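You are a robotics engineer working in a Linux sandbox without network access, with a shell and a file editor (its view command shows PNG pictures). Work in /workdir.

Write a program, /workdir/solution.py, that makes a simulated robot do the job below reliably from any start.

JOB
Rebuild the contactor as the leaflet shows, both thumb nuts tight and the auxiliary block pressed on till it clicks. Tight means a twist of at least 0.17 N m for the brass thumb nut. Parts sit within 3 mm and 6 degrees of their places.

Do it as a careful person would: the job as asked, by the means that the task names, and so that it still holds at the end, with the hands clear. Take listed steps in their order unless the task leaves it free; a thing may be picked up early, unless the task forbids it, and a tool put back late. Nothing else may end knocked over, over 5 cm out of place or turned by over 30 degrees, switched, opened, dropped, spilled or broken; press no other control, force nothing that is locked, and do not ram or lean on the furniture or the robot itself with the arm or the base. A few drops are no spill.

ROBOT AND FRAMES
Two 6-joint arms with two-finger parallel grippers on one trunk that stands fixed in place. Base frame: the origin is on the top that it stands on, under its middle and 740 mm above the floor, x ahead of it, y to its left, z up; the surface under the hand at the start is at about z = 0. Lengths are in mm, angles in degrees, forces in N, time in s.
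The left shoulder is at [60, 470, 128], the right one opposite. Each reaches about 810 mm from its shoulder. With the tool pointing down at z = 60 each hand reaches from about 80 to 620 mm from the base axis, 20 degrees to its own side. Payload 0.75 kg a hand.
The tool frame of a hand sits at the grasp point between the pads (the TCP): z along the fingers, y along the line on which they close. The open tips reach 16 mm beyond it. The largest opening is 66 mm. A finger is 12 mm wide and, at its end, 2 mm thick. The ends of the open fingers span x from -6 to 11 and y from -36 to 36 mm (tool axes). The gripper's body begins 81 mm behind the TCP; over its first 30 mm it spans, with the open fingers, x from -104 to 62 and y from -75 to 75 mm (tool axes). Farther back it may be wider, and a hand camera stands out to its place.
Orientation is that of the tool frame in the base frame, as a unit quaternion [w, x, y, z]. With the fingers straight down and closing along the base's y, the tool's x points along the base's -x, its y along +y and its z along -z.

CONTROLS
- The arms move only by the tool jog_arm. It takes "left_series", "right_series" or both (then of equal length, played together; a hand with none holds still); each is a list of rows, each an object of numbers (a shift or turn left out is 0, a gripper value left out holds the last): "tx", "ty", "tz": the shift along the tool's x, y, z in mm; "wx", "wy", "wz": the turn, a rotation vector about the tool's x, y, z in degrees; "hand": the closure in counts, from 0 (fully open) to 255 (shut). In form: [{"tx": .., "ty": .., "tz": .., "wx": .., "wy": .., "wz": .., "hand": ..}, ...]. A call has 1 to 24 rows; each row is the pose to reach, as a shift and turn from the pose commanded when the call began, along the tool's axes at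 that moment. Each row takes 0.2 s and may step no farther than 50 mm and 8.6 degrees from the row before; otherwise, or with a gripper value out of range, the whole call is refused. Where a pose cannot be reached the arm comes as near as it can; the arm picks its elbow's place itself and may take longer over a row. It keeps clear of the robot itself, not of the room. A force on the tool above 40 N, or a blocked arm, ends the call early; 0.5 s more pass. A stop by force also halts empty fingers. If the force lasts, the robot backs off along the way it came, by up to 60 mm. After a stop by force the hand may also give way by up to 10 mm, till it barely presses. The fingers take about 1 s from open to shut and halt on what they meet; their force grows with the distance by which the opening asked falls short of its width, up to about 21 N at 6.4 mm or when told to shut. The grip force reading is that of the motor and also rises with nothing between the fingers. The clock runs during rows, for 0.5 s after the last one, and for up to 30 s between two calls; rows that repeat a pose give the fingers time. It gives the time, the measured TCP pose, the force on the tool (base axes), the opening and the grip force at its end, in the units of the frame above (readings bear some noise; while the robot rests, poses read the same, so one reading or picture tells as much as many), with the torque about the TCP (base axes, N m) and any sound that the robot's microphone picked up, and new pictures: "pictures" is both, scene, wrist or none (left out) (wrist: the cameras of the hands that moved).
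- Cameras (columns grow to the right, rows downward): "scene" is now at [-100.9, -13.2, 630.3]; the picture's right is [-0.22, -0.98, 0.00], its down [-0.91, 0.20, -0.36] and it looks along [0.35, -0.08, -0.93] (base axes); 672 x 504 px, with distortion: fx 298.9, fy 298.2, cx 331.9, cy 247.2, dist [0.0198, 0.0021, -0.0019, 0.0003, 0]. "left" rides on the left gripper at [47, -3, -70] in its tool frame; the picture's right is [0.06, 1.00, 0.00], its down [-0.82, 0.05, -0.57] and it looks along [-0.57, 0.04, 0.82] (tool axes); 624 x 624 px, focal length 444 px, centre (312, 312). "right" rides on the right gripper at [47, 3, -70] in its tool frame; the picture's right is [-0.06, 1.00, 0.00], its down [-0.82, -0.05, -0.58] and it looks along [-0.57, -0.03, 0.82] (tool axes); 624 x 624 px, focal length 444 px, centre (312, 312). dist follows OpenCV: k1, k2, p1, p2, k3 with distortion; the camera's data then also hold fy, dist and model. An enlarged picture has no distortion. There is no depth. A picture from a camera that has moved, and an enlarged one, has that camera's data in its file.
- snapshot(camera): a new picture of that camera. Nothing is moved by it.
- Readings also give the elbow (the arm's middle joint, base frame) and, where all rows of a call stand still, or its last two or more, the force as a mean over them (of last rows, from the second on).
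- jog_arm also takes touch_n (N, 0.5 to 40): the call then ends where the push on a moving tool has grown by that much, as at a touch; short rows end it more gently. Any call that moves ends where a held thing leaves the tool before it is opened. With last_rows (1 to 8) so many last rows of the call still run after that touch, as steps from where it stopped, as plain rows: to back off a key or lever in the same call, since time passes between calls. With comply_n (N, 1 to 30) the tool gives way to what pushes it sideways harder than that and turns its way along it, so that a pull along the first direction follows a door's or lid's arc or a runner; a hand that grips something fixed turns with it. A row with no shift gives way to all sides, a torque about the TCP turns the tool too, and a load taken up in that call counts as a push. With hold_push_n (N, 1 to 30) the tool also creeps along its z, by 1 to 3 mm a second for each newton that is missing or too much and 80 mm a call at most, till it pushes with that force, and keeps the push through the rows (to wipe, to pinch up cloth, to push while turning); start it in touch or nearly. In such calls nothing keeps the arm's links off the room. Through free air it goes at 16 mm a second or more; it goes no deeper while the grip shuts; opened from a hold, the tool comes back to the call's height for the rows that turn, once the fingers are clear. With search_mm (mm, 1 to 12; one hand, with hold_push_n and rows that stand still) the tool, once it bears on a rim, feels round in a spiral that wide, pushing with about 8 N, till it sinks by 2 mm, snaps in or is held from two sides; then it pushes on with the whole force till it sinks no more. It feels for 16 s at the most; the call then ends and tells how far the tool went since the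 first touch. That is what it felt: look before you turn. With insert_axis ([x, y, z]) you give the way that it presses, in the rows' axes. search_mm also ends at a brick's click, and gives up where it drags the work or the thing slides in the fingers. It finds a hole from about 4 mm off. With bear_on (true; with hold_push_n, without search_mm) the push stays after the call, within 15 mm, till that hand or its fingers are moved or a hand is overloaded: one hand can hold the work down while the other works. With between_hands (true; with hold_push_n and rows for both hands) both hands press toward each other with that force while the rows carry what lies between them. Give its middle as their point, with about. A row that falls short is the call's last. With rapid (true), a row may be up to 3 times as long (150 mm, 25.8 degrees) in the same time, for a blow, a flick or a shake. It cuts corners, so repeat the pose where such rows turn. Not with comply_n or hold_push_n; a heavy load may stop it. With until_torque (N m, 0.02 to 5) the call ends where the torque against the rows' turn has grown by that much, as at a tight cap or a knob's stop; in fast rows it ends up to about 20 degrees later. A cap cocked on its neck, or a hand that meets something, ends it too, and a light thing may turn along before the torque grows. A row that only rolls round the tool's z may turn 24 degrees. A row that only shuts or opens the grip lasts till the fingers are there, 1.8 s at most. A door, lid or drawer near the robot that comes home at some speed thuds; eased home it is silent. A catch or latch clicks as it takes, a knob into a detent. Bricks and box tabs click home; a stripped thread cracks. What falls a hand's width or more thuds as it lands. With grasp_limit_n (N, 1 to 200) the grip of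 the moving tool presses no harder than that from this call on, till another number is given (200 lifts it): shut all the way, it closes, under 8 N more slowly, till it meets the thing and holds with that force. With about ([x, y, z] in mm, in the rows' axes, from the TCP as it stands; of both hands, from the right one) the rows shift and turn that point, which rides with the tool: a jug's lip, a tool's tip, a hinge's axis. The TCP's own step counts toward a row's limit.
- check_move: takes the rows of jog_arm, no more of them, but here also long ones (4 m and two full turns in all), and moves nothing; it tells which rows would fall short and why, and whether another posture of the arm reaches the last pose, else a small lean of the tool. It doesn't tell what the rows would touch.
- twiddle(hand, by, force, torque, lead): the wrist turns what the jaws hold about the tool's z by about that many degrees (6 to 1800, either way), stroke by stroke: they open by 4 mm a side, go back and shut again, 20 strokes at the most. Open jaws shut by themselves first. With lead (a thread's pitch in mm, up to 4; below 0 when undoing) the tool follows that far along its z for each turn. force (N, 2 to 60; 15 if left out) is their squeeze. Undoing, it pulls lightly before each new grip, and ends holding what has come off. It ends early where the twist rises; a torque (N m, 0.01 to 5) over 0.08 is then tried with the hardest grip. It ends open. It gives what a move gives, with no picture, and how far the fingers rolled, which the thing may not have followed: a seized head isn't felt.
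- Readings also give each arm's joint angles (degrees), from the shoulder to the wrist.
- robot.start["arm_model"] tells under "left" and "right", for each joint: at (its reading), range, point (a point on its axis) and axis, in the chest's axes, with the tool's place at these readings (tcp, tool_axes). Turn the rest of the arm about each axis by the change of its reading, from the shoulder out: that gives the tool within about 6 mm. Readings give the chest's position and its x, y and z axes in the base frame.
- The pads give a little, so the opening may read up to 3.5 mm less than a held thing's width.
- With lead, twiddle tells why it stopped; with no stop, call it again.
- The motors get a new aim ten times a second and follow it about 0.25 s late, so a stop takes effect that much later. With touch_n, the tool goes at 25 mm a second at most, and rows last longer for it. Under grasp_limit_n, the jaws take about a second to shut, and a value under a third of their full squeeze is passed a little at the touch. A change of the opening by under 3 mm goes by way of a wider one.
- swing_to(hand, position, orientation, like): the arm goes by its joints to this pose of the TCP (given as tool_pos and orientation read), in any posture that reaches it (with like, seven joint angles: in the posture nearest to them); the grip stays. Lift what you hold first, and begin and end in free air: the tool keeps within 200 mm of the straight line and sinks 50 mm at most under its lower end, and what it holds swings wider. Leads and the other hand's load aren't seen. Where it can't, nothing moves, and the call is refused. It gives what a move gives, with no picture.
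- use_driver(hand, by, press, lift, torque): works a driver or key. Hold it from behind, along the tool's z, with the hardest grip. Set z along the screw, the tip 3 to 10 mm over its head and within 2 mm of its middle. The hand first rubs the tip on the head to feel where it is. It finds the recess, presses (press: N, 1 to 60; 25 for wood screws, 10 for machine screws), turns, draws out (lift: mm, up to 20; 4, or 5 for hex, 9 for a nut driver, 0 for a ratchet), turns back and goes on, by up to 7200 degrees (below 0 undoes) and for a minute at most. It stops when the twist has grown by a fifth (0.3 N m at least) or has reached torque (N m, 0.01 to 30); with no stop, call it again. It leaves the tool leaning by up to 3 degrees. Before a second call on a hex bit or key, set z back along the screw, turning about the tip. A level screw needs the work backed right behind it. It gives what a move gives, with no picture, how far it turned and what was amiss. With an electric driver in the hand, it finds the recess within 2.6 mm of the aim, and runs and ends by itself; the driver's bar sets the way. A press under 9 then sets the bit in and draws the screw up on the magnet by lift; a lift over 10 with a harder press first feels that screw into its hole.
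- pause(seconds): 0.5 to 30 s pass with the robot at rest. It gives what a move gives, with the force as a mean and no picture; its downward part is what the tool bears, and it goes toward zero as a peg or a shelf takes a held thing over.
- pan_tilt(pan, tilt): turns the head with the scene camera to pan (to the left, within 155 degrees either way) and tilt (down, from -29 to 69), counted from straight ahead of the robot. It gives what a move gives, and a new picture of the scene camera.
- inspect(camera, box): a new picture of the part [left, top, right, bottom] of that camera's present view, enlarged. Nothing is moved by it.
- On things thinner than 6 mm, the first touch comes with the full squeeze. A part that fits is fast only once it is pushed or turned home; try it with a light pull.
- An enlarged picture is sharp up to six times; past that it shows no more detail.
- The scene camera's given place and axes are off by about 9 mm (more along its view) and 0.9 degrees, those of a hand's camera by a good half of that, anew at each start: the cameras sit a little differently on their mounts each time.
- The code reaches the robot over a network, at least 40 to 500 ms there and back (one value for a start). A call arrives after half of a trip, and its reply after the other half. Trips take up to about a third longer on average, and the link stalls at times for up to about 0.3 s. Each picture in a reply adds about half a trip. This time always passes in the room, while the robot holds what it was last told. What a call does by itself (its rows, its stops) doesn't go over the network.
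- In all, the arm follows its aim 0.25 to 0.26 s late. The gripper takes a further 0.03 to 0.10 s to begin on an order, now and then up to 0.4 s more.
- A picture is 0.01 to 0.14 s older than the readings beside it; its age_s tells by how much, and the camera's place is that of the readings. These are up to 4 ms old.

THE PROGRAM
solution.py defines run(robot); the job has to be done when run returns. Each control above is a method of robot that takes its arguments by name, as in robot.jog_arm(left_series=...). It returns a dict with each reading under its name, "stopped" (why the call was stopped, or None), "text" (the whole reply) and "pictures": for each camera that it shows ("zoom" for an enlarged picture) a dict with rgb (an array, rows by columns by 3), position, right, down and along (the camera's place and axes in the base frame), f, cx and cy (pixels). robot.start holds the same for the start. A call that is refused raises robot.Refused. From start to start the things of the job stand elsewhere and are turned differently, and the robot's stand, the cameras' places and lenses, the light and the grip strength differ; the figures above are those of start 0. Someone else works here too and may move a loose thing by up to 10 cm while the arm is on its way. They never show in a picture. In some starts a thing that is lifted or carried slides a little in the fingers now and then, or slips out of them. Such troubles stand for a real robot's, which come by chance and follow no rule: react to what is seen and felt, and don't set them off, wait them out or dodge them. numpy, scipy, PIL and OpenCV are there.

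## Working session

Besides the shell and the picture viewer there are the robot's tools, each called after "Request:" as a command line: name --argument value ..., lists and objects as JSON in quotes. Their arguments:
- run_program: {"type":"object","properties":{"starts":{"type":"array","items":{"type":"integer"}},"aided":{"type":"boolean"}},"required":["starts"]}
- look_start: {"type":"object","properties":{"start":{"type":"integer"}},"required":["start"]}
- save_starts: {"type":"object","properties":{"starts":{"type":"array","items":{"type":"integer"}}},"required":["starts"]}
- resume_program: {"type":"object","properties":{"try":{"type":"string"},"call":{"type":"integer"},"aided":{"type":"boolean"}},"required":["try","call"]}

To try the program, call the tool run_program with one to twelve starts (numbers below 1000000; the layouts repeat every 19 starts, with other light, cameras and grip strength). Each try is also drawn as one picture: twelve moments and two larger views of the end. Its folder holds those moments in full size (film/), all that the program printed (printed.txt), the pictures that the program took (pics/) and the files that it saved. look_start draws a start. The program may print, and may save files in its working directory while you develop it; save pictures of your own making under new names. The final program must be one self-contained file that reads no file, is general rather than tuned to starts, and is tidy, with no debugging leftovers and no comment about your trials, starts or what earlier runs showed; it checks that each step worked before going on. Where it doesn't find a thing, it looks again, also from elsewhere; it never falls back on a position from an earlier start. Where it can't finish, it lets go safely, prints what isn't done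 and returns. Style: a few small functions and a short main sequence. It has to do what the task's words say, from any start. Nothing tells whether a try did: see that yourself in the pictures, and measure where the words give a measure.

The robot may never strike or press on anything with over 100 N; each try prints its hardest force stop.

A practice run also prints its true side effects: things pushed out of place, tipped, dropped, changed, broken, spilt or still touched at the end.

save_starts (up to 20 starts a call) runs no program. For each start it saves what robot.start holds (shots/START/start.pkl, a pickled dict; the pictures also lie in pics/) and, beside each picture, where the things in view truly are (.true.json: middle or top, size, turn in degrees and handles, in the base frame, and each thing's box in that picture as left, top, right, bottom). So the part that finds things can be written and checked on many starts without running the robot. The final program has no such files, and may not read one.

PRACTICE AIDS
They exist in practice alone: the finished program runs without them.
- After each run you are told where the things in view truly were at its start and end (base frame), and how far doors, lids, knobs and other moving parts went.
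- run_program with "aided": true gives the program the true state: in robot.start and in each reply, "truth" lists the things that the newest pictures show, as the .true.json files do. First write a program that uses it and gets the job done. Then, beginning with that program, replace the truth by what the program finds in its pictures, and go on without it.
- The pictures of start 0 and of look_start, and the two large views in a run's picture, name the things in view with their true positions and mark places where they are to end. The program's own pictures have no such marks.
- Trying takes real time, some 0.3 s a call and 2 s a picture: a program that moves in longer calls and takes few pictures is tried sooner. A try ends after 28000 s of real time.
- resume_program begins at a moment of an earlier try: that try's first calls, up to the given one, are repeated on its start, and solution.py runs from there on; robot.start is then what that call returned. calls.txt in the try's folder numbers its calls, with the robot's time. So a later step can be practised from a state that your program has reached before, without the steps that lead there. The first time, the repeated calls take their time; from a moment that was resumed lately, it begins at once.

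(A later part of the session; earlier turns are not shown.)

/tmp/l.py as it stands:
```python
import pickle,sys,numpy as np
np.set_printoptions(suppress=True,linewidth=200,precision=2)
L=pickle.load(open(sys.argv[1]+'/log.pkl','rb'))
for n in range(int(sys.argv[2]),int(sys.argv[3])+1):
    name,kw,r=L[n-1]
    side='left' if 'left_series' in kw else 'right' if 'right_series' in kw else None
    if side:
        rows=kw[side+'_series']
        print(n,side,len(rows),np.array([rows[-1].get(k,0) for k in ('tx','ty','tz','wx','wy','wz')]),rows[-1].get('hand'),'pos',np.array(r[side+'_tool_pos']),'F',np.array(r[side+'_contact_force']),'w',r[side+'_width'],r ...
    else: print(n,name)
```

```bash
cd /workdir && cat dev/p0_head.py dev/p1_solid.py dev/p2_parts.py dev/p3_vision.py dev/p7_run.py
```

```text
import cv2
import numpy as np
from numpy.linalg import inv
from scipy.spatial.transform import Rotation

# ---------------------------------------------------------------- poses (4 x 4, mm and degrees)


def pose(shift=(0, 0, 0), turn=(0, 0, 0)):
    T = np.eye(4)
    T[:3, :3] = Rotation.from_rotvec(np.asarray(turn, float), degrees=True).as_matrix()
    T[:3, 3] = shift
    return T


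def six(T):
    """The shift and the rotation vector of a pose."""
    return np.r_[T[:3, 3], Rotation.from_matrix(T[:3, :3]).as_rotvec(degrees=True)]


def carry(T, points):
    return np.asarray(points, float) @ T[:3, :3].T + T[:3, 3]


def adjoint(T):
    """Takes a small shift and turn from a frame at T over to the frame that T is given in."""
    R, out = T[:3, :3], np.zeros((6, 6))
    out[:3, :3] = out[3:, 3:] = R
    out[:3, 3:] = np.radians(np.cross(T[:3, 3], R.T).T)
    return out


def shifted(T, shift):
    return pose(shift) @ T


def raised(T, height):
    return shifted(T, (0, 0, height))


def norm(v):
    return np.linalg.norm(v, axis=-1)


def apart(a, b):
    """The level distance between two poses."""
    return norm(a[:2, 3] - b[:2, 3])


def unit(v):
    return v / (norm(v)[..., None] + 1e-9)


def yaw_of(T):
    return np.degrees(np.arctan2(T[1, 0], T[0, 0]))


def yaw_to(start, end):
    return np.degrees(np.arctan2(end[1] - start[1], end[0] - start[0]))


def tilt_of(T):
    return np.degrees(np.arccos(np.clip(T[2, 2], -1, 1)))


def wrap(angle, period=360):
    return (angle + period / 2) % period - period / 2


def level(T):
    return pose(T[:3, 3], (0, 0, yaw_of(T)))


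DOWN = pose(turn=(180, 0, 0))

# ---------------------------------------------------------------- shapes, made of convex solids

PAINT = dict(unknown=(128, 128, 128), mat=(105, 150, 115), wood=(215, 185, 130), black=(28, 27, 25),
             plate=(160, 158, 150), steel=(140, 138, 128), iron=(135, 135, 128), copper=(185, 100, 45),
             silver=(215, 212, 205), beige=(160, 155, 128), tape=(140, 105, 25), brass=(185, 140, 50),
             red=(170, 45, 40), brown=(135, 88, 68), grey=(175, 175, 165), white=(195, 190, 175),
             blue=(70, 100, 180), hole=(45, 38, 28), finger=(28, 28, 25), veil=(28, 28, 25))
PAINT_NO = {name: k for k, name in enumerate(PAINT)}
DARK = [PAINT_NO["black"], PAINT_NO["finger"]]
CHROMA = np.float32([1, 1.5, 1.5])


def lab(rgb):
    return cv2.cvtColor(np.asarray(rgb, np.float32) / 255, cv2.COLOR_RGB2Lab) * CHROMA


PAINT_LAB = lab([list(PAINT.values())])[0]


def loft(low, high, paint, traced=True):
    """A convex solid between two anticlockwise rings; only traced solids give edges to look for."""
    return np.array(low, float), np.array(high, float), PAINT_NO[paint], traced


def prism(ring, z, paint, traced=True):
    return loft(*[np.c_[ring, np.full(len(ring), height)] for height in z], paint, traced)


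def rounded(size, corner):
    signs, angles = ((1, 1), (-1, 1), (-1, -1), (1, -1)), (0, 30, 60, 90) if corner else (0,)
    turns = [(sign, np.radians(90 * k + t)) for k, sign in enumerate(signs) for t in angles]
    return np.array([(np.array(size) / 2 - corner) * sign + corner * np.array([np.cos(t), np.sin(t)])
                     for sign, t in turns])


def box(size, z, paint, at=(0, 0), corner=0, traced=True):
    return prism(rounded(size, corner) + at, z, paint, traced)


def disc(width, z, paint, at=(0, 0), sides=16, traced=True):
    t = np.arange(sides) * 2 * np.pi / sides
    return prism(at + np.c_[np.cos(t), np.sin(t)] * width / (1 + np.cos(np.pi / sides)), z, paint, traced)


def frame(size, window, z, paint, corner=0, traced=True):
    """A box with a rectangular window through it."""
    (a, _), (c, d), ring = size, window, rounded(size, corner)
    side = np.vstack([ring[:len(ring) // 2], [(-a / 2, d / 2), (a / 2, d / 2)]])
    return ([prism(s * side, z, paint, traced) for s in (-1, 1)]
            + [box(((a - c) / 2, d), z, paint, (s * (a + c) / 4, 0), traced=traced) for s in (-1, 1)])


def pairs(x, y=0):
    return sorted({(a * x, b * y) for a in (-1, 1) for b in (-1, 1)})


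class Shape:
    """Corners, face planes and edges of a list of solids, put at a pose."""

    def __init__(self, solids, T=np.eye(4), trace_all=False):
        corners, planes, edges, paints, self.spans, self.solids = [], [], [], [], [], solids
        v = f = 0
        for low, high, paint, traced in solids:
            n = len(low)
            i, j = np.arange(n), (np.arange(n) + 1) % n
            normals = np.vstack([unit(np.cross(low[j] - low, high - low)), [0, 0, -1], [0, 0, 1]])
            normals, low, high = normals @ T[:3, :3].T, carry(T, low), carry(T, high)
            planes.append(np.c_[normals, (normals * np.vstack([low, low[:1], high[:1]])).sum(1)])
            corners.append(np.vstack([low, high]))
            paints += [paint] * (n + 2)
            if traced or trace_all:
                edges += [np.c_[v + i, v + j, f + i, np.full(n, f + n)],
                          np.c_[v + n + i, v + n + j, f + i, np.full(n, f + n + 1)],
                          np.c_[v + j, v + n + j, f + i, f + j]]
            self.spans.append((v, f, f + n + 2))
            v, f = v + 2 * n, f + n + 2
        self.corners, self.planes = np.vstack(corners), np.vstack(planes)
        self.edges, self.paints = np.vstack(edges), np.array(paints)
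        self.sharp = (self.planes[self.edges[:, 2], :3] * self.planes[self.edges[:, 3], :3]).sum(1) < 0.7
        self.low, self.high = self.corners.min(0), self.corners.max(0)
        self.middle = (self.low + self.high) / 2

    def tipped(self, yaw, tip):
        """The same shape, turned by yaw and tipped about y, lying on the level over the origin."""
        T = pose(turn=(0, tip, 0)) @ pose(turn=(0, 0, yaw))
        turned = Shape(self.solids, T)
        return Shape(self.solids, shifted(T, -np.r_[turned.middle[:2], turned.low[2]]), trace_all=True)

# ---------------------------------------------------------------- the contactor's parts
# Each has its foot at z = 0 and its x along the contactor's length.

STUDS, POSTS = (-46, 46), (-22, 0, 22)


def base_solids():
    solids = [box((158.7, 118.9), (0, 7.3), "plate", corner=2), box((135.7, 55.6), (7.3, 7.5), "black", corner=2),
              box((110.2, 59.6), (7.3, 13), "black", corner=1)]
    solids += [disc(6.6, (7.3, 7.8), "steel", at) for at in pairs(69, 49)]
    solids += [disc(5.9, (7.5, 11.5), "silver", at) for at in pairs(62, 20)]
    solids += [box((18.7, 55.4), (13, 53.5), "black", at) for at in pairs(46.5)]
    solids += [box((14.4, 55.4), (53.5, 69.9), "black", at) for at in pairs(48.6)]
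    solids += [box((4.3, 22), (53.5, 69.9), "black", at) for at in pairs(39.3, 16.7)]
    return solids + [disc(4.95, (69.9, 113), "steel", (x, 0)) for x in STUDS]


def core_solids():
    solids = [box((65.8, 17.9), (0, 12), "iron"), box((13.9, 17.9), (12, 36), "iron")]
    solids += [box((8.9, 17.9), (12, 36), "iron", at) for at in pairs(28.45)]
    return solids + [box((2.4, 17.92), (35.5, 36.02), "copper", at) for at in pairs(28.45)]


def coil_solids():
    flange, window, lining = (45.05, 48.05), (15.25, 19.2), (17.2, 21.2)
    return (frame(flange, window, (0, 1.2), "beige", 2.5) + frame(flange, window, (20.5, 21.7), "beige", 2.5)
            + frame((42.7, 46), lining, (1.2, 20.5), "tape", 5) + frame(lining, window, (1.2, 20.5), "beige")
            + [disc(4.8, (21.7, 22.9), "brass", (15 * s, 18 * s)) for s in (-1, 1)])


def armature_solids():
    solids = [box((66, 17.75), (0, 9.5), "iron"), box((67.9, 22), (9.5, 15.75), "red", corner=0.8)]
    solids += [box((7, 9.9), (0.9, 15.3), "red", at) for at in pairs(37.45)]
    solids += [box((8.9, 12.9), (15.75, 32.25), "red", (x, 0)) for x in POSTS]
    return solids + [box((3.95, 7.9), (32.25, 41.3), "red", (x, 0)) for x in POSTS]


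def deck_solids():
    solids = frame((111, 55.6), (55.2, 15.2), (0, 9.85), "brown", 2)
    solids += [disc(5.9, (9, 9.87), "hole", (x, 0)) for x in STUDS]
    for x, side in [(x, side) for x in POSTS for side in (-1, 1)]:
        solids += [box((7.85, 7.85), (9.85, 11.8), "copper", (x, 13.55 * side)),
                   disc(5.6, (11.8, 11.95), "silver", (x, 13.55 * side)),
                   disc(4.7, (9.85, 12.2), "silver", (x, 24.9 * side))]
    return solids


def bridge_solids():
    return (frame((10.75, 33.85), (5.05, 9.15), (0, 8.7), "copper", 1.2)
            + [disc(6.3, (8.7, 8.8), "silver", at) for at in pairs(0, 12.55)])


def hood_solids():
    solids = [box((112, 43), (0, 21.25), "grey", corner=1.5)] + frame((28.6, 20.4), (24.5, 15.1), (21.25, 27.7), "grey")
    solids += [disc(6, (20, 21.27), "hole", (x, 0)) for x in STUDS]
    return solids + [box((1.5, 43.04), (4.5, 21.1), "hole", (x + k, 0)) for x in POSTS for k in (-4, 0, 4)]


def nut_solids():
    return [disc(23.4, (4.5, 14.5), "brass", sides=32), disc(14, (0, 4.5), "brass", traced=False),
            disc(5.4, (13.5, 14.52), "hole")]


def block_solids():
    return ([box((31.5, 41.4), (6.6, 24.75), "white", corner=1), box((31.5, 15.75), (24.75, 31.3), "black", corner=1),
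             box((7, 7), (30, 31.4), "blue"), box((21, 13), (0, 6.6), "white", traced=False)]
            + [disc(5.2, (24.75, 26.35), "steel", at) for at in pairs(7.9, 14.4)])


def finger_shape(opening, paint="veil"):
    def ring(side, back, front, thickness, z):
        near, far = sorted((side * opening / 2, side * (opening / 2 + thickness)))
        return [(front, far, z), (back, far, z), (back, near, z), (front, near, z)]
    blades = [loft(ring(s, -12.9, 24.7, 19.7, -50), ring(s, -1.9, 8.3, 1.2, 16), paint) for s in (-1, 1)]
    return Shape(blades + [box((44, 60), (-62, -41), "veil", at, traced=False) for at in
                           ((5, -opening / 2 - 44), (5, opening / 2 + 44))])


SHAPES = dict(base=Shape(base_solids()), core=Shape(core_solids()), coil=Shape(coil_solids()),
              armature=Shape(armature_solids()), deck=Shape(deck_solids()), bridge=Shape(bridge_solids()),
              hood=Shape(hood_solids()), nut=Shape(nut_solids()), block=Shape(block_solids()),
              board=Shape([box((198.7, 228.9), (0, 10), "wood", corner=1.5)]))

# ---------------------------------------------------------------- fitting shapes to pictures


class View:
    """A picture. Its bodies are pairs of a shape and its pose in the camera's frame."""

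    def __init__(self, picture):
        self.rgb = np.asarray(picture["rgb"])
        self.f = float(picture["f"])
        self.centre = np.array([picture["cx"], picture["cy"]]) - 0.5
        self.lens = np.vstack([np.c_[self.f * np.eye(2), self.centre], (0, 0, 1)])
        self.size = np.array(self.rgb.shape[1::-1])
        self.lab = cv2.GaussianBlur(lab(self.rgb), (0, 0), 0.7)
        self.slope_maps, self.hidden = {}, []
        self.told = np.eye(4)
        u, _, vt = np.linalg.svd(np.c_[picture["right"], picture["down"], picture["along"]])
        self.told[:3, :3], self.told[:3, 3] = u @ vt, picture["position"]

    def pixels(self, points):
        return self.centre + self.f * points[..., :2] / np.maximum(points[..., 2:], 1)

    def rays(self, pixels):
        return np.c_[(pixels - self.centre) / self.f, np.ones(len(pixels))]

    def inside(self, pixels, margin=3):
        return ((pixels > margin) & (pixels < self.size - 1 - margin)).all(-1)

    def cast(self, pixels, bodies):
        """Depth, paint and face normal of what the bodies show at these pixels."""
        rays = self.rays(pixels)
        depth, paint, normal = np.full(len(rays), 1e6), np.zeros(len(rays), int), np.zeros((len(rays), 3))
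        for shape, T in bodies:
            corners = carry(T, shape.corners)
            spots, firsts = self.pixels(corners), [span[0] for span in shape.spans]
            lows, highs = np.minimum.reduceat(spots, firsts), np.maximum.reduceat(spots, firsts)
            near = np.flatnonzero(((pixels >= lows.min(0)) & (pixels <= highs.max(0))).all(1))
            if not len(near) or corners[:, 2].max() < 1:
                continue
            normals = shape.planes[:, :3] @ T[:3, :3].T
            offsets = shape.planes[:, 3] + normals @ T[:3, 3]
            x, y = pixels[near].T
            for (_, a, b), low, high in zip(shape.spans, lows, highs):
                k = near[(x >= low[0]) & (x <= high[0]) & (y >= low[1]) & (y <= high[1])]
                if len(k):
                    slope = rays[k] @ normals[a:b].T + 1e-12
                    t = offsets[a:b] / slope
                    entry = np.where(slope < 0, t, -1e9)
                    t_in, face = entry.max(1), a + entry.argmax(1)
                    hit = (t_in <= np.where(slope > 0, t, 1e9).min(1)) & (t_in > 1) & (t_in < depth[k] + 1e-3)
                    k, face = k[hit], face[hit]
                    depth[k], paint[k], normal[k] = t_in[hit], shape.paints[face], normals[face]
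        return depth, paint, normal

    def colours(self, pixels):
        flat = pixels.reshape(len(pixels), -1, 2).astype(np.float32)
        out = cv2.remap(self.lab, flat, None, cv2.INTER_LINEAR, borderMode=cv2.BORDER_REPLICATE)
        return out.reshape(pixels.shape[:-1] + (3,))

    def slopes(self, shrink, pad):
        """Colour slopes (3 along x, 3 along y) of the shrunk picture, levelled to a length under 1."""
        if shrink not in self.slope_maps:
            small = cv2.GaussianBlur(self.lab, (0, 0), 0.6 * shrink)[::shrink, ::shrink]
            g = np.dstack([cv2.Sobel(small, cv2.CV_32F, 1 - k, k, scale=0.25) for k in (0, 1)])
            self.slope_maps[shrink] = g / np.sqrt((g * g).sum(-1, keepdims=True) + 60)
        return np.pad(self.slope_maps[shrink], ((pad, pad), (pad, pad), (0, 0)))


class Outline:
    """Points on the edges of some bodies that should show in a view, and the colour step at each.

    The bodies are given in a frame of their own, which lies at T in the camera's frame."""

    def __init__(self, view, bodies, T, others=(), step=5.0):
        found = [self.edge_points(view, shape, at, T, step) for shape, at in bodies]
        self.points, self.tangents = (np.vstack([part[k] for part in found]) for k in (0, 1))
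        self.source = np.vstack([np.c_[np.full(len(part[2]), k), part[2]] for k, part in enumerate(found)])
        spots, across, points = self.project(view, T)
        probes = np.vstack([spots, spots - 1.5 * across, spots + 1.5 * across])
        depth, paint, normal = view.cast(probes, [(s, T @ at) for s, at in bodies] + list(others))
        depth, paint, normal = depth.reshape(3, -1), paint.reshape(3, -1), normal.reshape(3, -1, 3)
        z = points[:, 2]
        change = PAINT_LAB[paint[2]] - PAINT_LAB[paint[1]]
        crease = (normal[1] * normal[2]).sum(1) < 0.7
        keep = (depth[0] > z - 0.4) & (depth[1:].min(0) > z * 0.97) & ((paint[1] != paint[2]) | crease)
        keep &= ~np.isin(paint[1:], DARK).all(0) & (paint != PAINT_NO["veil"]).all(0)
        signed = (paint[1:].min(0) > 0) & (norm(change) > 22)
        self.change = (unit(change) * signed[:, None])[keep]
        self.weight = np.where(paint[1] == paint[2], 0.5, 1.0)[keep]
        self.points, self.tangents, self.source = self.points[keep], self.tangents[keep], self.source[keep]

    @staticmethod
    def edge_points(view, shape, at, T, step):
        eye = inv(T @ at)[:3, 3]
        facing = (shape.planes[:, :3] @ eye > shape.planes[:, 3])[shape.edges[:, 2:]].sum(1)
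        edges = shape.edges[(facing == 1) | ((facing == 2) & shape.sharp)]
        a, b = (carry(at, shape.corners[edges[:, k]]) for k in (0, 1))
        ends = carry(T, a), carry(T, b)
        length = np.minimum(norm(view.pixels(ends[0]) - view.pixels(ends[1])), 1500) + 1e-6
        length[(ends[0][:, 2] < 5) | (ends[1][:, 2] < 5)] = 1e-6
        total = np.cumsum(length)
        along = np.arange(step / 2, total[-1], step)
        k = np.searchsorted(total, along)
        t = 1 - (total[k] - along) / length[k]
        points = a[k] + t[:, None] * (b - a)[k]
        keep = view.inside(view.pixels(carry(T, points)))
        return points[keep], unit(b - a)[k][keep], np.c_[edges[k, :2], t][keep]

    def project(self, view, T):
        points = carry(T, self.points)
        spots = view.pixels(points)
        along = unit(view.pixels(carry(T, self.points + 0.1 * self.tangents)) - spots)
        return spots, along[:, ::-1] * (1, -1), points

    def strength(self, steps):
        """How well colour steps (points, samples, 3) agree with the steps expected."""
        size = norm(steps)
        ahead = np.maximum((steps * self.change[:, None]).sum(-1), 0)
        return np.where(self.change.any(1)[:, None], np.maximum(ahead, 0.25 * size), size)

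    def match(self, view, T, reach):
        """The place of the best edge across each point, within reach pixels, and its weight."""
        spots, across, _ = self.project(view, T)
        offsets = np.arange(-reach - 1.5, reach + 1.6, 0.5)
        line = spots[:, None] + offsets[:, None] * across[:, None]
        side = (across[:, ::-1] * (1, -1))[:, None]
        profile = sum(view.colours(line + k * side) for k in (-1.5, 0, 1.5)) / 3
        score = self.strength(profile[:, 4:] - profile[:, :-4])
        left, mid, right, offsets = score[:, :-2], score[:, 1:-1], score[:, 2:], offsets[3:-3]
        merit = np.where((mid >= left) & (mid > right), np.sqrt(mid), 0) * np.exp(-0.7 * (offsets / reach) ** 2)
        rows, best = np.arange(len(spots)), merit.argmax(1)
        l, m, r = left[rows, best], mid[rows, best], right[rows, best]
        offset = offsets[best] + np.clip(0.25 * (r - l) / np.maximum(2 * m - l - r, 1e-6), -0.25, 0.25)
        weight = np.clip((m - 2) / 8, 0, 1) * (merit[rows, best] > 0) * view.inside(spots) * self.weight
        return spots + offset[:, None] * across, across, weight

    def slide(self, view, T, reach, shrink, count=2):
        """The best few shifts of the whole outline in the picture, as (score, shift)."""
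        spots, across, _ = self.project(view, T)
        k = np.flatnonzero(view.inside(spots))
        k = k[::len(k) // 300 + 1]
        if len(k) < 8:
            return []
        pad = int(reach / shrink) + 1
        cells = np.lib.stride_tricks.sliding_window_view(view.slopes(shrink, pad + 1), (2 * pad + 1,) * 2, (0, 1))
        x, y = np.round(spots[k] / shrink).astype(int).T + 1
        cells, across = cells[y, x].reshape(len(k), 2, 3, -1), across[k].astype(np.float32)
        steps = cells[:, 0] * across[:, :1, None] + cells[:, 1] * across[:, 1:, None]
        power = (steps * steps).sum(1)
        ahead = np.maximum(np.einsum("nc,ncs->ns", self.change[k].astype(np.float32), steps), 0)
        agree = np.where(self.change[k].any(1)[:, None], 1.3 * ahead * np.sqrt(power), power - 0.25)
        score = (self.weight[k] @ agree / self.weight[k].sum()).reshape(2 * pad + 1, -1)
        y, x = np.nonzero(score >= cv2.dilate(score, np.ones((5, 5))))
        return [(score[y[i], x[i]], (np.array([x[i], y[i]]) - pad) * shrink) for i in np.argsort(-score[y, x])[:count]]

    def quality(self, view, T):
        """The share of the outline that lies on an edge in the picture."""
        if len(self.points) < 8:
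            return 0.0
        found, _, weight = self.match(view, T, 2.5)
        miss = norm(found - self.project(view, T)[0])
        return float((weight * np.exp(-(miss / 1.2) ** 2)).sum() / self.weight.sum())


def spread(sigma):
    return np.diag(np.square(sigma)).astype(float) if np.ndim(sigma) == 1 else sigma


def image_motion(view, T, points, across):
    """How far the points move across the picture for each mm and degree that their frame moves."""
    seen = carry(T, points)
    pull = np.c_[across, -(across * seen[:, :2]).sum(1) / seen[:, 2]] * view.f / seen[:, 2:] @ T[:3, :3]
    return np.c_[pull, np.radians(np.cross(points, pull))]


def refine(view, outline, T, prior, sigma, reaches):
    """Pulls an outline onto the picture's edges. sigma tells, along the outline's own axes, how far
    it may be from the prior pose. Gives the pose and its covariance."""
    hessian = stiffness = inv(spread(sigma))
    for reach in reaches if len(outline.points) >= 8 else ():
        found, across, weight = outline.match(view, T, reach)
        for _ in range(3):
            miss = ((found - view.pixels(carry(T, outline.points))) * across).sum(1)
            jac = image_motion(view, T, outline.points, across)
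            w = 0.5 * weight / (1 + (miss / (0.3 * reach)) ** 2) ** 2 / (0.25 * reach) ** 2
            hessian = jac.T @ (jac * w[:, None]) + stiffness
            move = np.linalg.solve(hessian, jac.T @ (w * miss) - stiffness @ six(inv(prior) @ T))
            T = T @ pose(move[:3], move[3:])
    return T, inv(hessian)


def locate(view, bodies, prior, sigma, others=(), starts=None, keep=3):
    """Finds the bodies near a prior pose in the camera's frame: (pose, covariance, quality)."""
    sigma, trials, outline = spread(sigma), [], None
    for T in [prior] if starts is None else starts:
        outline = Outline(view, bodies, T, others)
        if len(outline.points) < 8:
            continue
        middle = np.tile(outline.points.mean(0), (2, 1))
        jac = image_motion(view, T, middle, np.eye(2))
        blur = jac @ sigma @ jac.T + np.eye(2)
        reach = min(2.5 * np.sqrt(blur.diagonal().max()) + 3, 90)
        shrink = int(np.clip(round(reach / 14), 1, 4))
        for score, shift in outline.slide(view, T, reach, shrink):
            goal, moved = view.pixels(carry(T, middle[0])) + shift, T
            for _ in range(2):
                move = sigma @ jac.T @ np.linalg.solve(blur, goal - view.pixels(carry(moved, middle[0])))
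                moved = moved @ pose(move[:3], move[3:])
            trials.append((score, moved, T, shrink))
    best, merit = (prior, sigma, 0.0), 0
    for _, T, start, shrink in sorted(trials, key=lambda trial: -trial[0])[:keep] + [(0, prior, prior, 1)]:
        reaches = 2 + 2.5 * shrink, 2 + 1.5 * shrink, 3.5
        T, _ = refine(view, Outline(view, bodies, T, others), T, start, sigma, reaches)
        outline = Outline(view, bodies, T, others, 3.5)
        T, cov = refine(view, outline, T, start, sigma, (3.5, 2.5, 2))
        quality, moved = outline.quality(view, T), six(inv(start) @ T)
        unlikely = 0.004 * min(moved @ np.linalg.solve(sigma, moved), 15)
        if quality - unlikely > merit:
            best, merit = (T, cov, quality), quality - unlikely
    return best


def track(view, bodies, prior, sigma, others, jumps, starts=None):
    """Like locate, but it also tries some jumps along the bodies' own axes, and takes any that fit clearly better."""
    best = locate(view, bodies, prior, sigma, others, starts)
    for _ in range(3 if jumps else 0):
        trial = locate(view, bodies, prior, sigma, others, [best[0] @ jump for jump in jumps], keep=8)
        if trial[2] < best[2] + 0.07:
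            break
        best = trial
    return best


def run(robot):
    job, to_do = Job(robot), list(STEPS)
    try:
        job.survey()
        for arm in job.arms:
            job.insist(job.get_bearings, arm)
        for kind, along in STEPS:
            note("=====", kind, along, "%.0f" % _time.process_time())
            job.insist(job.fit, next(part for part in job.loose if part.kind == kind), along)
            to_do.pop(0)
        print("The contactor is rebuilt.")
    except Trouble as trouble:
        print(f"Given up, as {trouble}. Not fitted: {', '.join(kind for kind, _ in to_do)}.")
    try:
        job.back_off()
    except Trouble as trouble:
        print(f"The hands are not parked, as {trouble}.")
```

```bash
cd /workdir && cat dev/p4_arm.py dev/p5_scene.py; cat dev/t_ex.py; cat dev/main_exp2.py
```

```text
# ---------------------------------------------------------------- an arm and its camera

FULL_OPENING, FINGER_TIP = 66, 16
CLEAR = 128  # a height above the contactor's studs
EASY_REACH, LONGEST_REACH = 555, 597  # from the shoulder to the wrist
NEAR_FOOT, SURE_REACH = 200, 540  # from the shoulder to the fingers, on the level
DRAG = np.array([0.28, 0.6, 0.3, 0.12, 0.1, 0.25])  # how far each joint trails its command, in degrees
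FLEX = [1.2, 1.2, 1.2, 0.3, 0.3, 0.3]  # the part of the tool's error that changes with the posture
HAND_BODY = [(-104, 0, -81), (-60, 0, -81), (62, 0, -70), (0, -75, -81), (0, 75, -81)]  # its outermost points
ROW_KEYS = ("tx", "ty", "tz", "wx", "wy", "wz")


class Trouble(Exception):
    pass


def closure(opening):
    return float(np.clip(255 * (1 - opening / FULL_OPENING), 0, 255))


class Arm:
    """One arm. Its poses are true ones: the readings, set right by what its camera has seen."""

    def __init__(self, robot, side):
        self.robot, self.side, self.sign = robot, side, 1 if side == "left" else -1
        model = robot.start["arm_model"][side]
        self.joints = [k for k, (low, high) in enumerate(model["range"]) if high > low]
        self.zero = np.array(model["at"])[self.joints]
        self.axes = unit(np.array(model["axis"]))[self.joints]
        self.points = np.array(model["point"])[self.joints] + robot.start["chest position"]
        self.tool = pose(np.add(model["tcp"], robot.start["chest position"]))
        self.tool[:3, :3] = Rotation.from_matrix(np.transpose(model["tool_axes"])).as_matrix()
        self.errors = np.zeros(15)  # of the six joints' readings, of the shoulder's place, and the flex
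        self.doubt = spread([1, 0.8, 0.8, 3, 3, 4, 3, 3, 2] + FLEX)
        self.slack = np.zeros(6)  # how far the commanded joint angles lie from the measured ones
        self.frictions = []  # of the wrist, in N m
        self.shut, self.held, self.load = False, None, None  # the part in the fingers and its pose on the tool
        self.home = pose((190, 260 * self.sign, 200), (0, 0, 90 * self.sign)) @ DOWN  # it hides nothing from the head
        self.read(robot.start)
        self.looked_from, self.roll_sign = self.q, np.sign(self.chain(self.q)[1][5, 5])
        self.mount = self.find_mount(View(robot.start["pictures"][side]))

    def chain(self, q):
        """The tool's pose at these joint angles, and its motion along its own axes for a degree of each."""
        T, motions = np.eye(4), []
        turns = Rotation.from_rotvec(self.axes * (q - self.zero)[:, None], degrees=True).as_matrix()
        for axis, point, R in zip(self.axes, self.points, turns):
            motions.append((T[:3, :3] @ axis, carry(T, point)))
            T = T @ np.block([[R, (point - R @ point)[:, None]], [np.zeros(3), 1]])
        T = T @ self.tool
        axes, points = np.transpose(motions, (1, 0, 2))
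        return T, np.hstack([np.radians(np.cross(axes, T[:3, 3] - points)) @ T[:3, :3], axes @ T[:3, :3]]).T

    def solve(self, T, q):
        for _ in range(30):
            now, jac = self.chain(q)
            step = np.linalg.solve(jac, six(inv(now) @ T))
            q = q + step / max(1, abs(step).max() / 20)
            if abs(step).max() < 1e-3:
                break
        return q

    def pose_at(self, q):
        joints, place, *flex = np.split(self.errors, (6, 9, 12))
        return shifted(self.chain(q + joints)[0], place) @ pose(*flex)

    def angles_for(self, T, q):
        joints, place, *flex = np.split(self.errors, (6, 9, 12))
        return self.solve(shifted(T @ inv(pose(*flex)), -place), q + joints) - joints

    @property
    def pose(self):
        return self.pose_at(self.q)

    def read(self, reply):
        w, x, y, z = reply[self.side + "_orientation"]
        told = pose(reply[self.side + "_tool_pos"], Rotation.from_quat([x, y, z, w]).as_rotvec(degrees=True))
        self.q = self.solve(told, np.array(reply[self.side + "_joint angles"])[self.joints])
        self.opening, self.force = reply[self.side + "_width"], np.array(reply[self.side + "_contact_force"])
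        self.twist = told[:3, 2] @ reply[self.side + "_moment"]
        return reply

    def find_mount(self, view):
        """The camera's true pose on the tool, from where it sees the fingers."""
        told = inv(view.told) @ self.pose
        starts = [shifted(told, (0, 0, z)) for z in (-8, -4, 0, 4, 8)]
        fingers = [(finger_shape(self.opening, "finger"), np.eye(4))]
        return inv(locate(view, fingers, told, [4, 4, 4, 0.5, 0.5, 0.5], starts=starts)[0])

    def jog(self, rows, **options):
        try:
            reply = self.read(self.robot.jog_arm(**{self.side + "_series": rows}, **options))
        except self.robot.Refused as refusal:
            raise Trouble(f"a move was refused ({refusal})") from None
        reply["stopped"] = reply["stopped"] or "out of reach" in reply["text"]
        self.shut = rows[0].get("hand", 255 * self.shut) == 255
        if reply["stopped"]:
            self.slack = np.zeros(6)
        if self.held:
            part = self.held
            part.pose = self.pose @ self.load
            part.clicked |= "click" in reply["text"] or "snap" in reply["text"]
            if self.opening < self.held_width - 3:
                self.held, self.slack = None, np.zeros(6)
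                raise Trouble(f"the {part.kind} left the fingers")
        return reply

    def rows_for(self, path):
        start = self.chain(self.q + self.slack)[0]
        return [dict(zip(ROW_KEYS, six(inv(start) @ self.chain(q)[0]).tolist())) for q in path]

    def follow(self, path, slack):
        """Runs through joint angles, with the commands leading them by slack. False if it was stopped."""
        if self.jog(self.rows_for([q + slack for q in path]))["stopped"]:
            return False
        self.slack = path[-1] + slack - self.q
        return True

    def outward(self, T):
        return unit((T[:3, 3] - self.points[0]) * (1, 1, 0))

    def reach(self, T):
        """The level distance from the shoulder to a pose."""
        return norm(T[:2, 3] - self.points[0, :2])

    def off_foot(self, T, margin=8):
        """The pose itself or, if the hand may not come so near to the arm's own foot, the next one farther out."""
        for gap in range(0, 40, 2) if self.reach(T) < NEAR_FOOT else ():
            trial = shifted(T, (gap - margin) * self.outward(T))
            rows = self.rows_for([self.angles_for(raised(trial, z), self.nearest_roll(T)) for z in (30, 15, 0)])
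            if "body" not in self.robot.check_move(**{self.side + "_series": rows})["text"]:
                return shifted(T, gap * self.outward(T))
        return T

    def to_wrist(self, T):
        """From the shoulder to the wrist, with the tool at this pose."""
        return carry(T @ inv(self.tool), self.points[4]) - self.points[1]

    def move(self, goal, speed=150):
        """Goes straight to a pose through free air, at about this many mm a second."""
        stretch = norm(self.to_wrist(goal))
        if not 100 < stretch < LONGEST_REACH + 30:
            raise Trouble(f"the {self.side} arm can't reach so far")
        goal = shifted(goal, 1.1 * min(LONGEST_REACH - stretch, 0) * self.outward(goal))
        start, first, last = self.pose, self.q, self.angles_for(goal, self.nearest_roll(goal))
        count = int(np.ceil(1.4 * max(norm(goal[:3, 3] - start[:3, 3]) / (0.2 * speed), abs(last - first).max() / 6.5,
                                      norm(six(inv(start) @ goal)[3:]) / 6.5, 0.5)))
        path = []
        for t in np.arange(1, count + 1) / count:
            t -= 0.05 * np.sin(2 * np.pi * t)
            q = first + t * (last - first)
            T = self.pose_at(q)
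            T[:3, 3] = start[:3, 3] + t * (goal[:3, 3] - start[:3, 3])
            path.append(self.angles_for(T, q))
        for k in range(0, count, 24):
            part, before = path[k:k + 24], self.q
            ending = part[-1] - (part[-4] if len(part) > 6 else before)
            slack = np.where(abs(ending) > 0.3, np.sign(ending) * DRAG, np.clip(self.slack, -2 * DRAG, 2 * DRAG))
            if not self.follow(part, slack):
                raise Trouble(f"the {self.side} arm met something")
            self.slack = np.where(abs(self.q - before) > 2, slack, self.slack)

    def is_home(self):
        return norm(self.pose[:3, 3] - self.home[:3, 3]) < 25

    def go_home(self):
        if not self.is_home():
            self.rise(CLEAR + 25)
            self.move(self.home)

    def rise(self, height, speed=100):
        """Goes straight up till the TCP is at this height."""
        if height > self.pose[2, 3] + 2:
            self.move(raised(self.pose, height - self.pose[2, 3]), speed)

    def draw_up(self, height):
        """Lifts the tool slowly and straight, as out of a socket."""
        path = [self.angles_for(raised(self.pose, z), self.q) for z in np.arange(1, height + 0.5)]
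        lifting = (abs(path[-1] - self.q) > 0.01 * height) * (0, 1, 1, 0, 1, 0)
        if not self.follow(path, np.where(lifting, np.sign(path[-1] - self.q) * DRAG, self.slack)):
            raise Trouble(f"the {self.side} hand is caught")

    def sink(self, goal, push=5, within=99.0, play=0.0, patience=1):
        """Lowers the tool to a pose in small steps and steers at each, except for the first mm of play.
        It waits where it is farther aside than a funnel that ends within so many mm of the pose.
        False if something holds it up against a push of so many N for as many steps as it has patience."""
        if norm(self.to_wrist(goal)) > LONGEST_REACH:
            raise Trouble(f"the {self.side} arm can't reach so far")
        down = np.sign(self.angles_for(raised(self.pose, -1), self.q) - self.q) * (0, 1, 1, 0, 0, 0)
        slack = np.where(down * self.slack < abs(down) * DRAG, down * DRAG, self.slack)
        lag, stalls, waits, height = -3, 0, 0, None
        while True:
            *aside, above = self.pose[:3, 3] - goal[:3, 3]
            touching, wait = self.force[2] > push, norm(aside) > within + 0.2 * max(above, 0) and waits < 10
            if above < 0.6 and not wait:
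                return True
            stalls += height is not None and (touching or lag > 10)
            if stalls >= patience:
                return False
            step = 0 if wait or touching else np.clip(above / 3.5, 1.5, 8)
            height = height if wait and height is not None else max(above, 0)
            target = shifted(goal, (*np.multiply(aside, min(1, play / norm(aside))), height))
            aim = self.angles_for(target, self.q)
            lower = self.angles_for(raised(target, -step), aim) - aim
            if not self.follow([self.q + (0 if touching else 0.6) * (aim - self.q) + lower], slack):
                return False
            sunk = above - (self.pose[2, 3] - goal[2, 3])
            lag = 0 if sunk > max(0.7 * step, 1) else lag + step - sunk
            slack, waits, height = self.slack, waits + wait, height if wait else max(above - sunk, 0)
            note("  sink", inv(goal) @ self.pose, lag, self.force, wait)

    def relax(self):
        self.follow([self.q], np.zeros(6))

    def nearest_roll(self, goal):
        """The present joint angles, with the arm and the wrist turned toward a pose."""
        q, shoulder = self.q.copy(), self.points[0]
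        for joint, angle in ((0, lambda T: yaw_to(shoulder, T[:3, 3])), (5, yaw_of)):
            now, jac = self.chain(q)
            q[joint] = wrap(q[joint] + wrap(angle(goal) - angle(now)) * np.sign(now[2, :3] @ jac[3:, joint]))
        return q

    def settle(self, goal, within=2.0):
        """Goes to a pose and corrects till the tool rests within so many mm of it."""
        for _ in range(5):
            self.move(goal, 120)
            miss = self.pose[:3, 3] - goal[:3, 3]
            if norm(miss[:2]) < within and abs(miss[2]) < 3:
                break

    def roll(self, angle, step, opening, **options):
        """Sets the fingers, then turns the wrist alone by so many degrees a row. Gives why it stopped short."""
        count, aim = int(abs(angle) / step) + 1, self.q + self.slack
        rows = [dict(wz=angle * min(k / count, 1), hand=closure(opening)) for k in range(count + 2)]
        stopped = self.jog(rows, **options)["stopped"]
        if not stopped:
            self.slack = aim + (0, 0, 0, 0, 0, angle * self.roll_sign) - self.q
        return str(stopped or "")

    def wring(self, angle, step, opening, **options):
        """A stroke of the wrist with shut fingers, and back with open ones. Gives whether a torque stopped it,
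        and the twist at its end, less the wrist's own friction, which shows on the way back."""
        start = self.q + self.slack
        stopped, twist = self.roll(angle, step, 0, **options), -self.twist
        self.roll((start - self.q - self.slack)[5] * self.roll_sign, 22, opening)
        self.frictions.append(self.twist)
        note("wrung", angle, twist, np.mean(self.frictions), self.force)
        return "torque" in stopped, twist - np.mean(self.frictions)

    def grip(self, opening):
        self.held = None
        self.jog([dict(hand=closure(opening))] * 2)

    def look(self):
        """A picture, with the camera's pose (eye), the doubt about that, and what the hand itself hides."""
        view = View(self.jog([dict(tx=0)], pictures="wrist")["pictures"][self.side])
        kept = np.r_[np.ones(9), np.full(6, np.exp(-(2 + norm(self.q - self.looked_from)) / 60))]
        self.errors, self.looked_from = self.errors * kept, self.q
        self.doubt = self.doubt * np.outer(kept, kept) + spread([0] * 9 + FLEX) * (1 - kept ** 2)
        view.hidden = [(finger_shape(self.opening - 1), inv(self.mount))]
        self.stamp(view)
        return view

    def stamp(self, view):
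        jac = self.sensitivity()
        view.eye, view.doubt = self.pose @ self.mount, jac @ self.doubt @ jac.T

    def sensitivity(self):
        """How the camera moves, along its own axes, with each of the errors."""
        T, jac = self.chain(self.q + self.errors[:6])
        return adjoint(inv(self.mount)) @ np.hstack([jac, np.vstack([T[:3, :3].T, np.zeros((3, 3))]), np.eye(6)])

    def learn(self, view, eye, doubt):
        """Takes in the camera's pose as a picture showed it, and the doubt that is left about it."""
        gain = self.doubt @ self.sensitivity().T @ inv(view.doubt)
        for _ in range(4):
            self.errors += gain @ six(inv(self.pose @ self.mount) @ eye)
        self.doubt -= gain @ (view.doubt - doubt) @ gain.T
        self.stamp(view)


# ---------------------------------------------------------------- searching the table

MAST = Shape([disc(100, (0, 40), "grey", sides=48), box((200, 80), (40, 41), "veil", (-110, 0), traced=False),
              disc(300, (-1, 0), "mat", traced=False)])
PANS = (0, 20, -20)
TABLE = [(x, y, 5) for x in (-10, 130, 270) for y in range(-350, 351, 140)]


def overview(robot, pan):
    """The table as seen straight down from the head, pieced together from enlarged pictures.
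    The foot of the head's mast, at the origin, shows where the camera truly is."""
    robot.pan_tilt(pan=pan, tilt=68)
    tiles = [View(robot.inspect(camera="scene", box=[left, top, left + 184, top + 138])["pictures"]["zoom"])
             for top in (128, 262) for left in (64, 244, 424)]
    eye = pose(tiles[0].told[:3, 3], (0, 0, -90)) @ DOWN
    picture = dict(rgb=np.zeros((680, 1360, 3), np.uint8), f=900, cx=680, cy=660,
                   position=eye[:3, 3], right=eye[:3, 0], down=eye[:3, 1], along=eye[:3, 2])
    lens = View(picture).lens
    for tile in tiles:
        warp = lens @ eye[:3, :3].T @ tile.told[:3, :3] @ inv(tile.lens)
        cv2.warpPerspective(cv2.GaussianBlur(tile.rgb, (0, 0), 0.5), warp, (1360, 680), picture["rgb"],
                            cv2.INTER_LINEAR, cv2.BORDER_TRANSPARENT)
    view = View(picture)
    starts = [inv(raised(eye, z)) for z in (-24, -12, 0, 12, 24)]
    T, _, quality = locate(view, [(MAST, np.eye(4))], inv(eye), [12, 12, 12, 0.01, 0.01, 0.01], starts=starts)
    view.eye = inv(T) if quality > 0.5 else eye
    return view


def tint_match(view, bodies, others):
    """1 where the picture has the mean tint of the bodies' paints, less the more it differs,
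    and 0 where other bodies stand in front of them or in their place."""
    spots = view.pixels(np.vstack([carry(T, shape.corners) for shape, T in bodies]))
    grid = np.stack(np.meshgrid(*np.linspace(spots.min(0), spots.max(0), 30).T), -1).reshape(-1, 2)
    depth, paint, _ = view.cast(grid, bodies)
    if np.mean((view.cast(grid, others)[0] < depth + 3)[paint > 0]) > 0.4:
        return 0
    colours = view.colours(grid)
    weights = (paint > 0) * np.where((colours[:, 0] > 96) & (norm(colours[:, 1:]) < 15), 0.05, 1)  # glare has no tint
    seen, due = (weights @ tints[:, 1:] / weights.sum() for tints in (colours, PAINT_LAB[paint]))
    return min(1, ((20 + 0.3 * norm(due)) / norm(seen - due)) ** 2)


def distinct(hits, count):
    """The best few of some (score, pose), without those that lie near a better one."""
    kept = []
    for hit in sorted(hits, key=lambda hit: -hit[0]):
        if len(kept) < count and all(apart(hit[1], other[1]) > 15 for other in kept):
            kept.append(hit)
    return kept


def search(view, bodies, places, turns, others=()):
    """Where some bodies show that stand on the level around these places: (score, pose), best first."""
    size, seen, hits, found = norm(bodies[0][0].high - bodies[0][0].low), inv(view.eye), [], []
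    for T in [pose(place, (0, 0, turn)) for place in places for turn in turns]:
        spot, eye = (seen @ T)[:3, 3], view.eye[:3, 3]
        outline = Outline(view, bodies, seen @ T, view.hidden, step=view.f / spot[2] * (2 + size / 18))
        for score, shift in outline.slide(view, seen @ T, 104, 3 + (size > 60)):
            ray = view.eye[:3, :3] @ view.rays(view.pixels(spot[None]) + shift)[0]
            hits.append((score, pose(eye + ray * (T[2, 3] - eye[2]) / ray[2], (0, 0, yaw_of(T)))))
    twins = [view.eye @ T for shape, T in others if shape.solids is bodies[0][0].solids]
    for _, T in distinct([hit for hit in hits if all(apart(hit[1], twin) > 15 for twin in twins)], 6):
        starts = [seen @ T @ pose(turn=(0, 0, turn)) for turn in (0, -6, 6, -12, 12, 84, 90, 96)[:len(turns)]]
        T, _, quality = locate(view, bodies, seen @ T, [6, 6, 6, 0.7, 0.7, 5], [*view.hidden, *others], starts)
        if quality > 0.3:
            tint = tint_match(view, [(shape, T @ at) for shape, at in bodies], others)
            found.append((quality * tint, level(view.eye @ T)))
    return distinct(found, 6)
import sys,glob
sys.argv=sys.argv[1:]
sys.path.insert(0,'/workdir')
import solution as S
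from solution import *
import pickle,time
S._SAVE=False; _note=S.note
LAST={}
S.note=lambda l,*a: LAST.__setitem__(l,a)
for f in sys.argv:
    d=pickle.load(open(f,'rb'))
    e=d['eye']; view=View(dict(rgb=d['rgb'],f=d['f'],cx=d['centre'][0]+.5,cy=d['centre'][1]+.5,position=e[:3,3],right=e[:3,0],down=e[:3,1],along=e[:3,2]))
    view.eye,view.doubt,view.hidden=e,d['doubt'],[(Shape(s),a) for s,a in d['hidden']]
    others=[Part(k,T,l) for k,T,l in d['others']]; part=Part(d['kind'],d['T'])
    t0=time.time()
    for score,s in sightings(view,part,[d['T'][:3,3]],others)[:1]:
        part.pose=s
        if score>.3 and apart(s,d['T'])<40:
            ok=make_out(view,part,others); real=any(norm(np.array(t['centre'][:2])-s[:2,3])<12 and t['centre'][2]<40 for t in d['truth'])
            if ok or real: print(f[-22:],d['kind'],'REAL' if real else 'false',ok,round(float(score),2),LAST['lies'][0][:2],six(part.pose)[2].round())
_survey=Job.survey; _place=Job.place
DROPS={}
def survey(job):
    _survey(job)
    by=job.base.pose[1,3]
    if abs(by-60)<5:
        STEPS[:]=STEPS[:3]; DROPS.update(coil=[((0,-55,0),25)],armature=[((45,0,0),25)])
    elif abs(by+1)<3.5:
        STEPS[:]=STEPS[:3]; DROPS.update(coil=[((50,0,0),25)],armature=[((0,0,0),10),((-45,0,0),25)])
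    elif abs(by+48)<4:
        STEPS[:]=STEPS[:4]; DROPS.update(coil=['mid'],armature=['mid'],deck=['thin'])
    else:
        STEPS[:]=[('deck',0),('hood',0)]; DROPS.update(deck=['mid','thin'],hood=['mid','mid'])
def place(job,arm,part,seat):
    if DROPS.get(part.kind):
        d=DROPS[part.kind].pop(0); note('DROP',part.kind,d)
        if d=='thin':
            job.put_down(arm,level(arm.picked_at)); part.tips=5; job.pick(arm,part,job.best_hold(arm,part,seat)); part.tips=-1.5
            return _place(job,arm,part,seat)
        if d=='mid':
            T=arm.pose.copy(); T[:3,3]=job.base.pose[:3,3]+(0,150*arm.sign,133+arm.load[2,3]); job.travel(arm,T); arm.grip(66)
        else:
            arm.move(raised(arm.pose,d[1])@pose(turn=d[0])); arm.grip(66)
        raise Trouble('dev drop')
    return _place(job,arm,part,seat)
Job.survey=survey; Job.place=place
_run=run
def run(robot):
    robot=_Spy(robot)
    try:
        _run(robot)
    finally:
        _pk.dump(_LOG,open('log.pkl','wb'))
        print(' '*2500)
```

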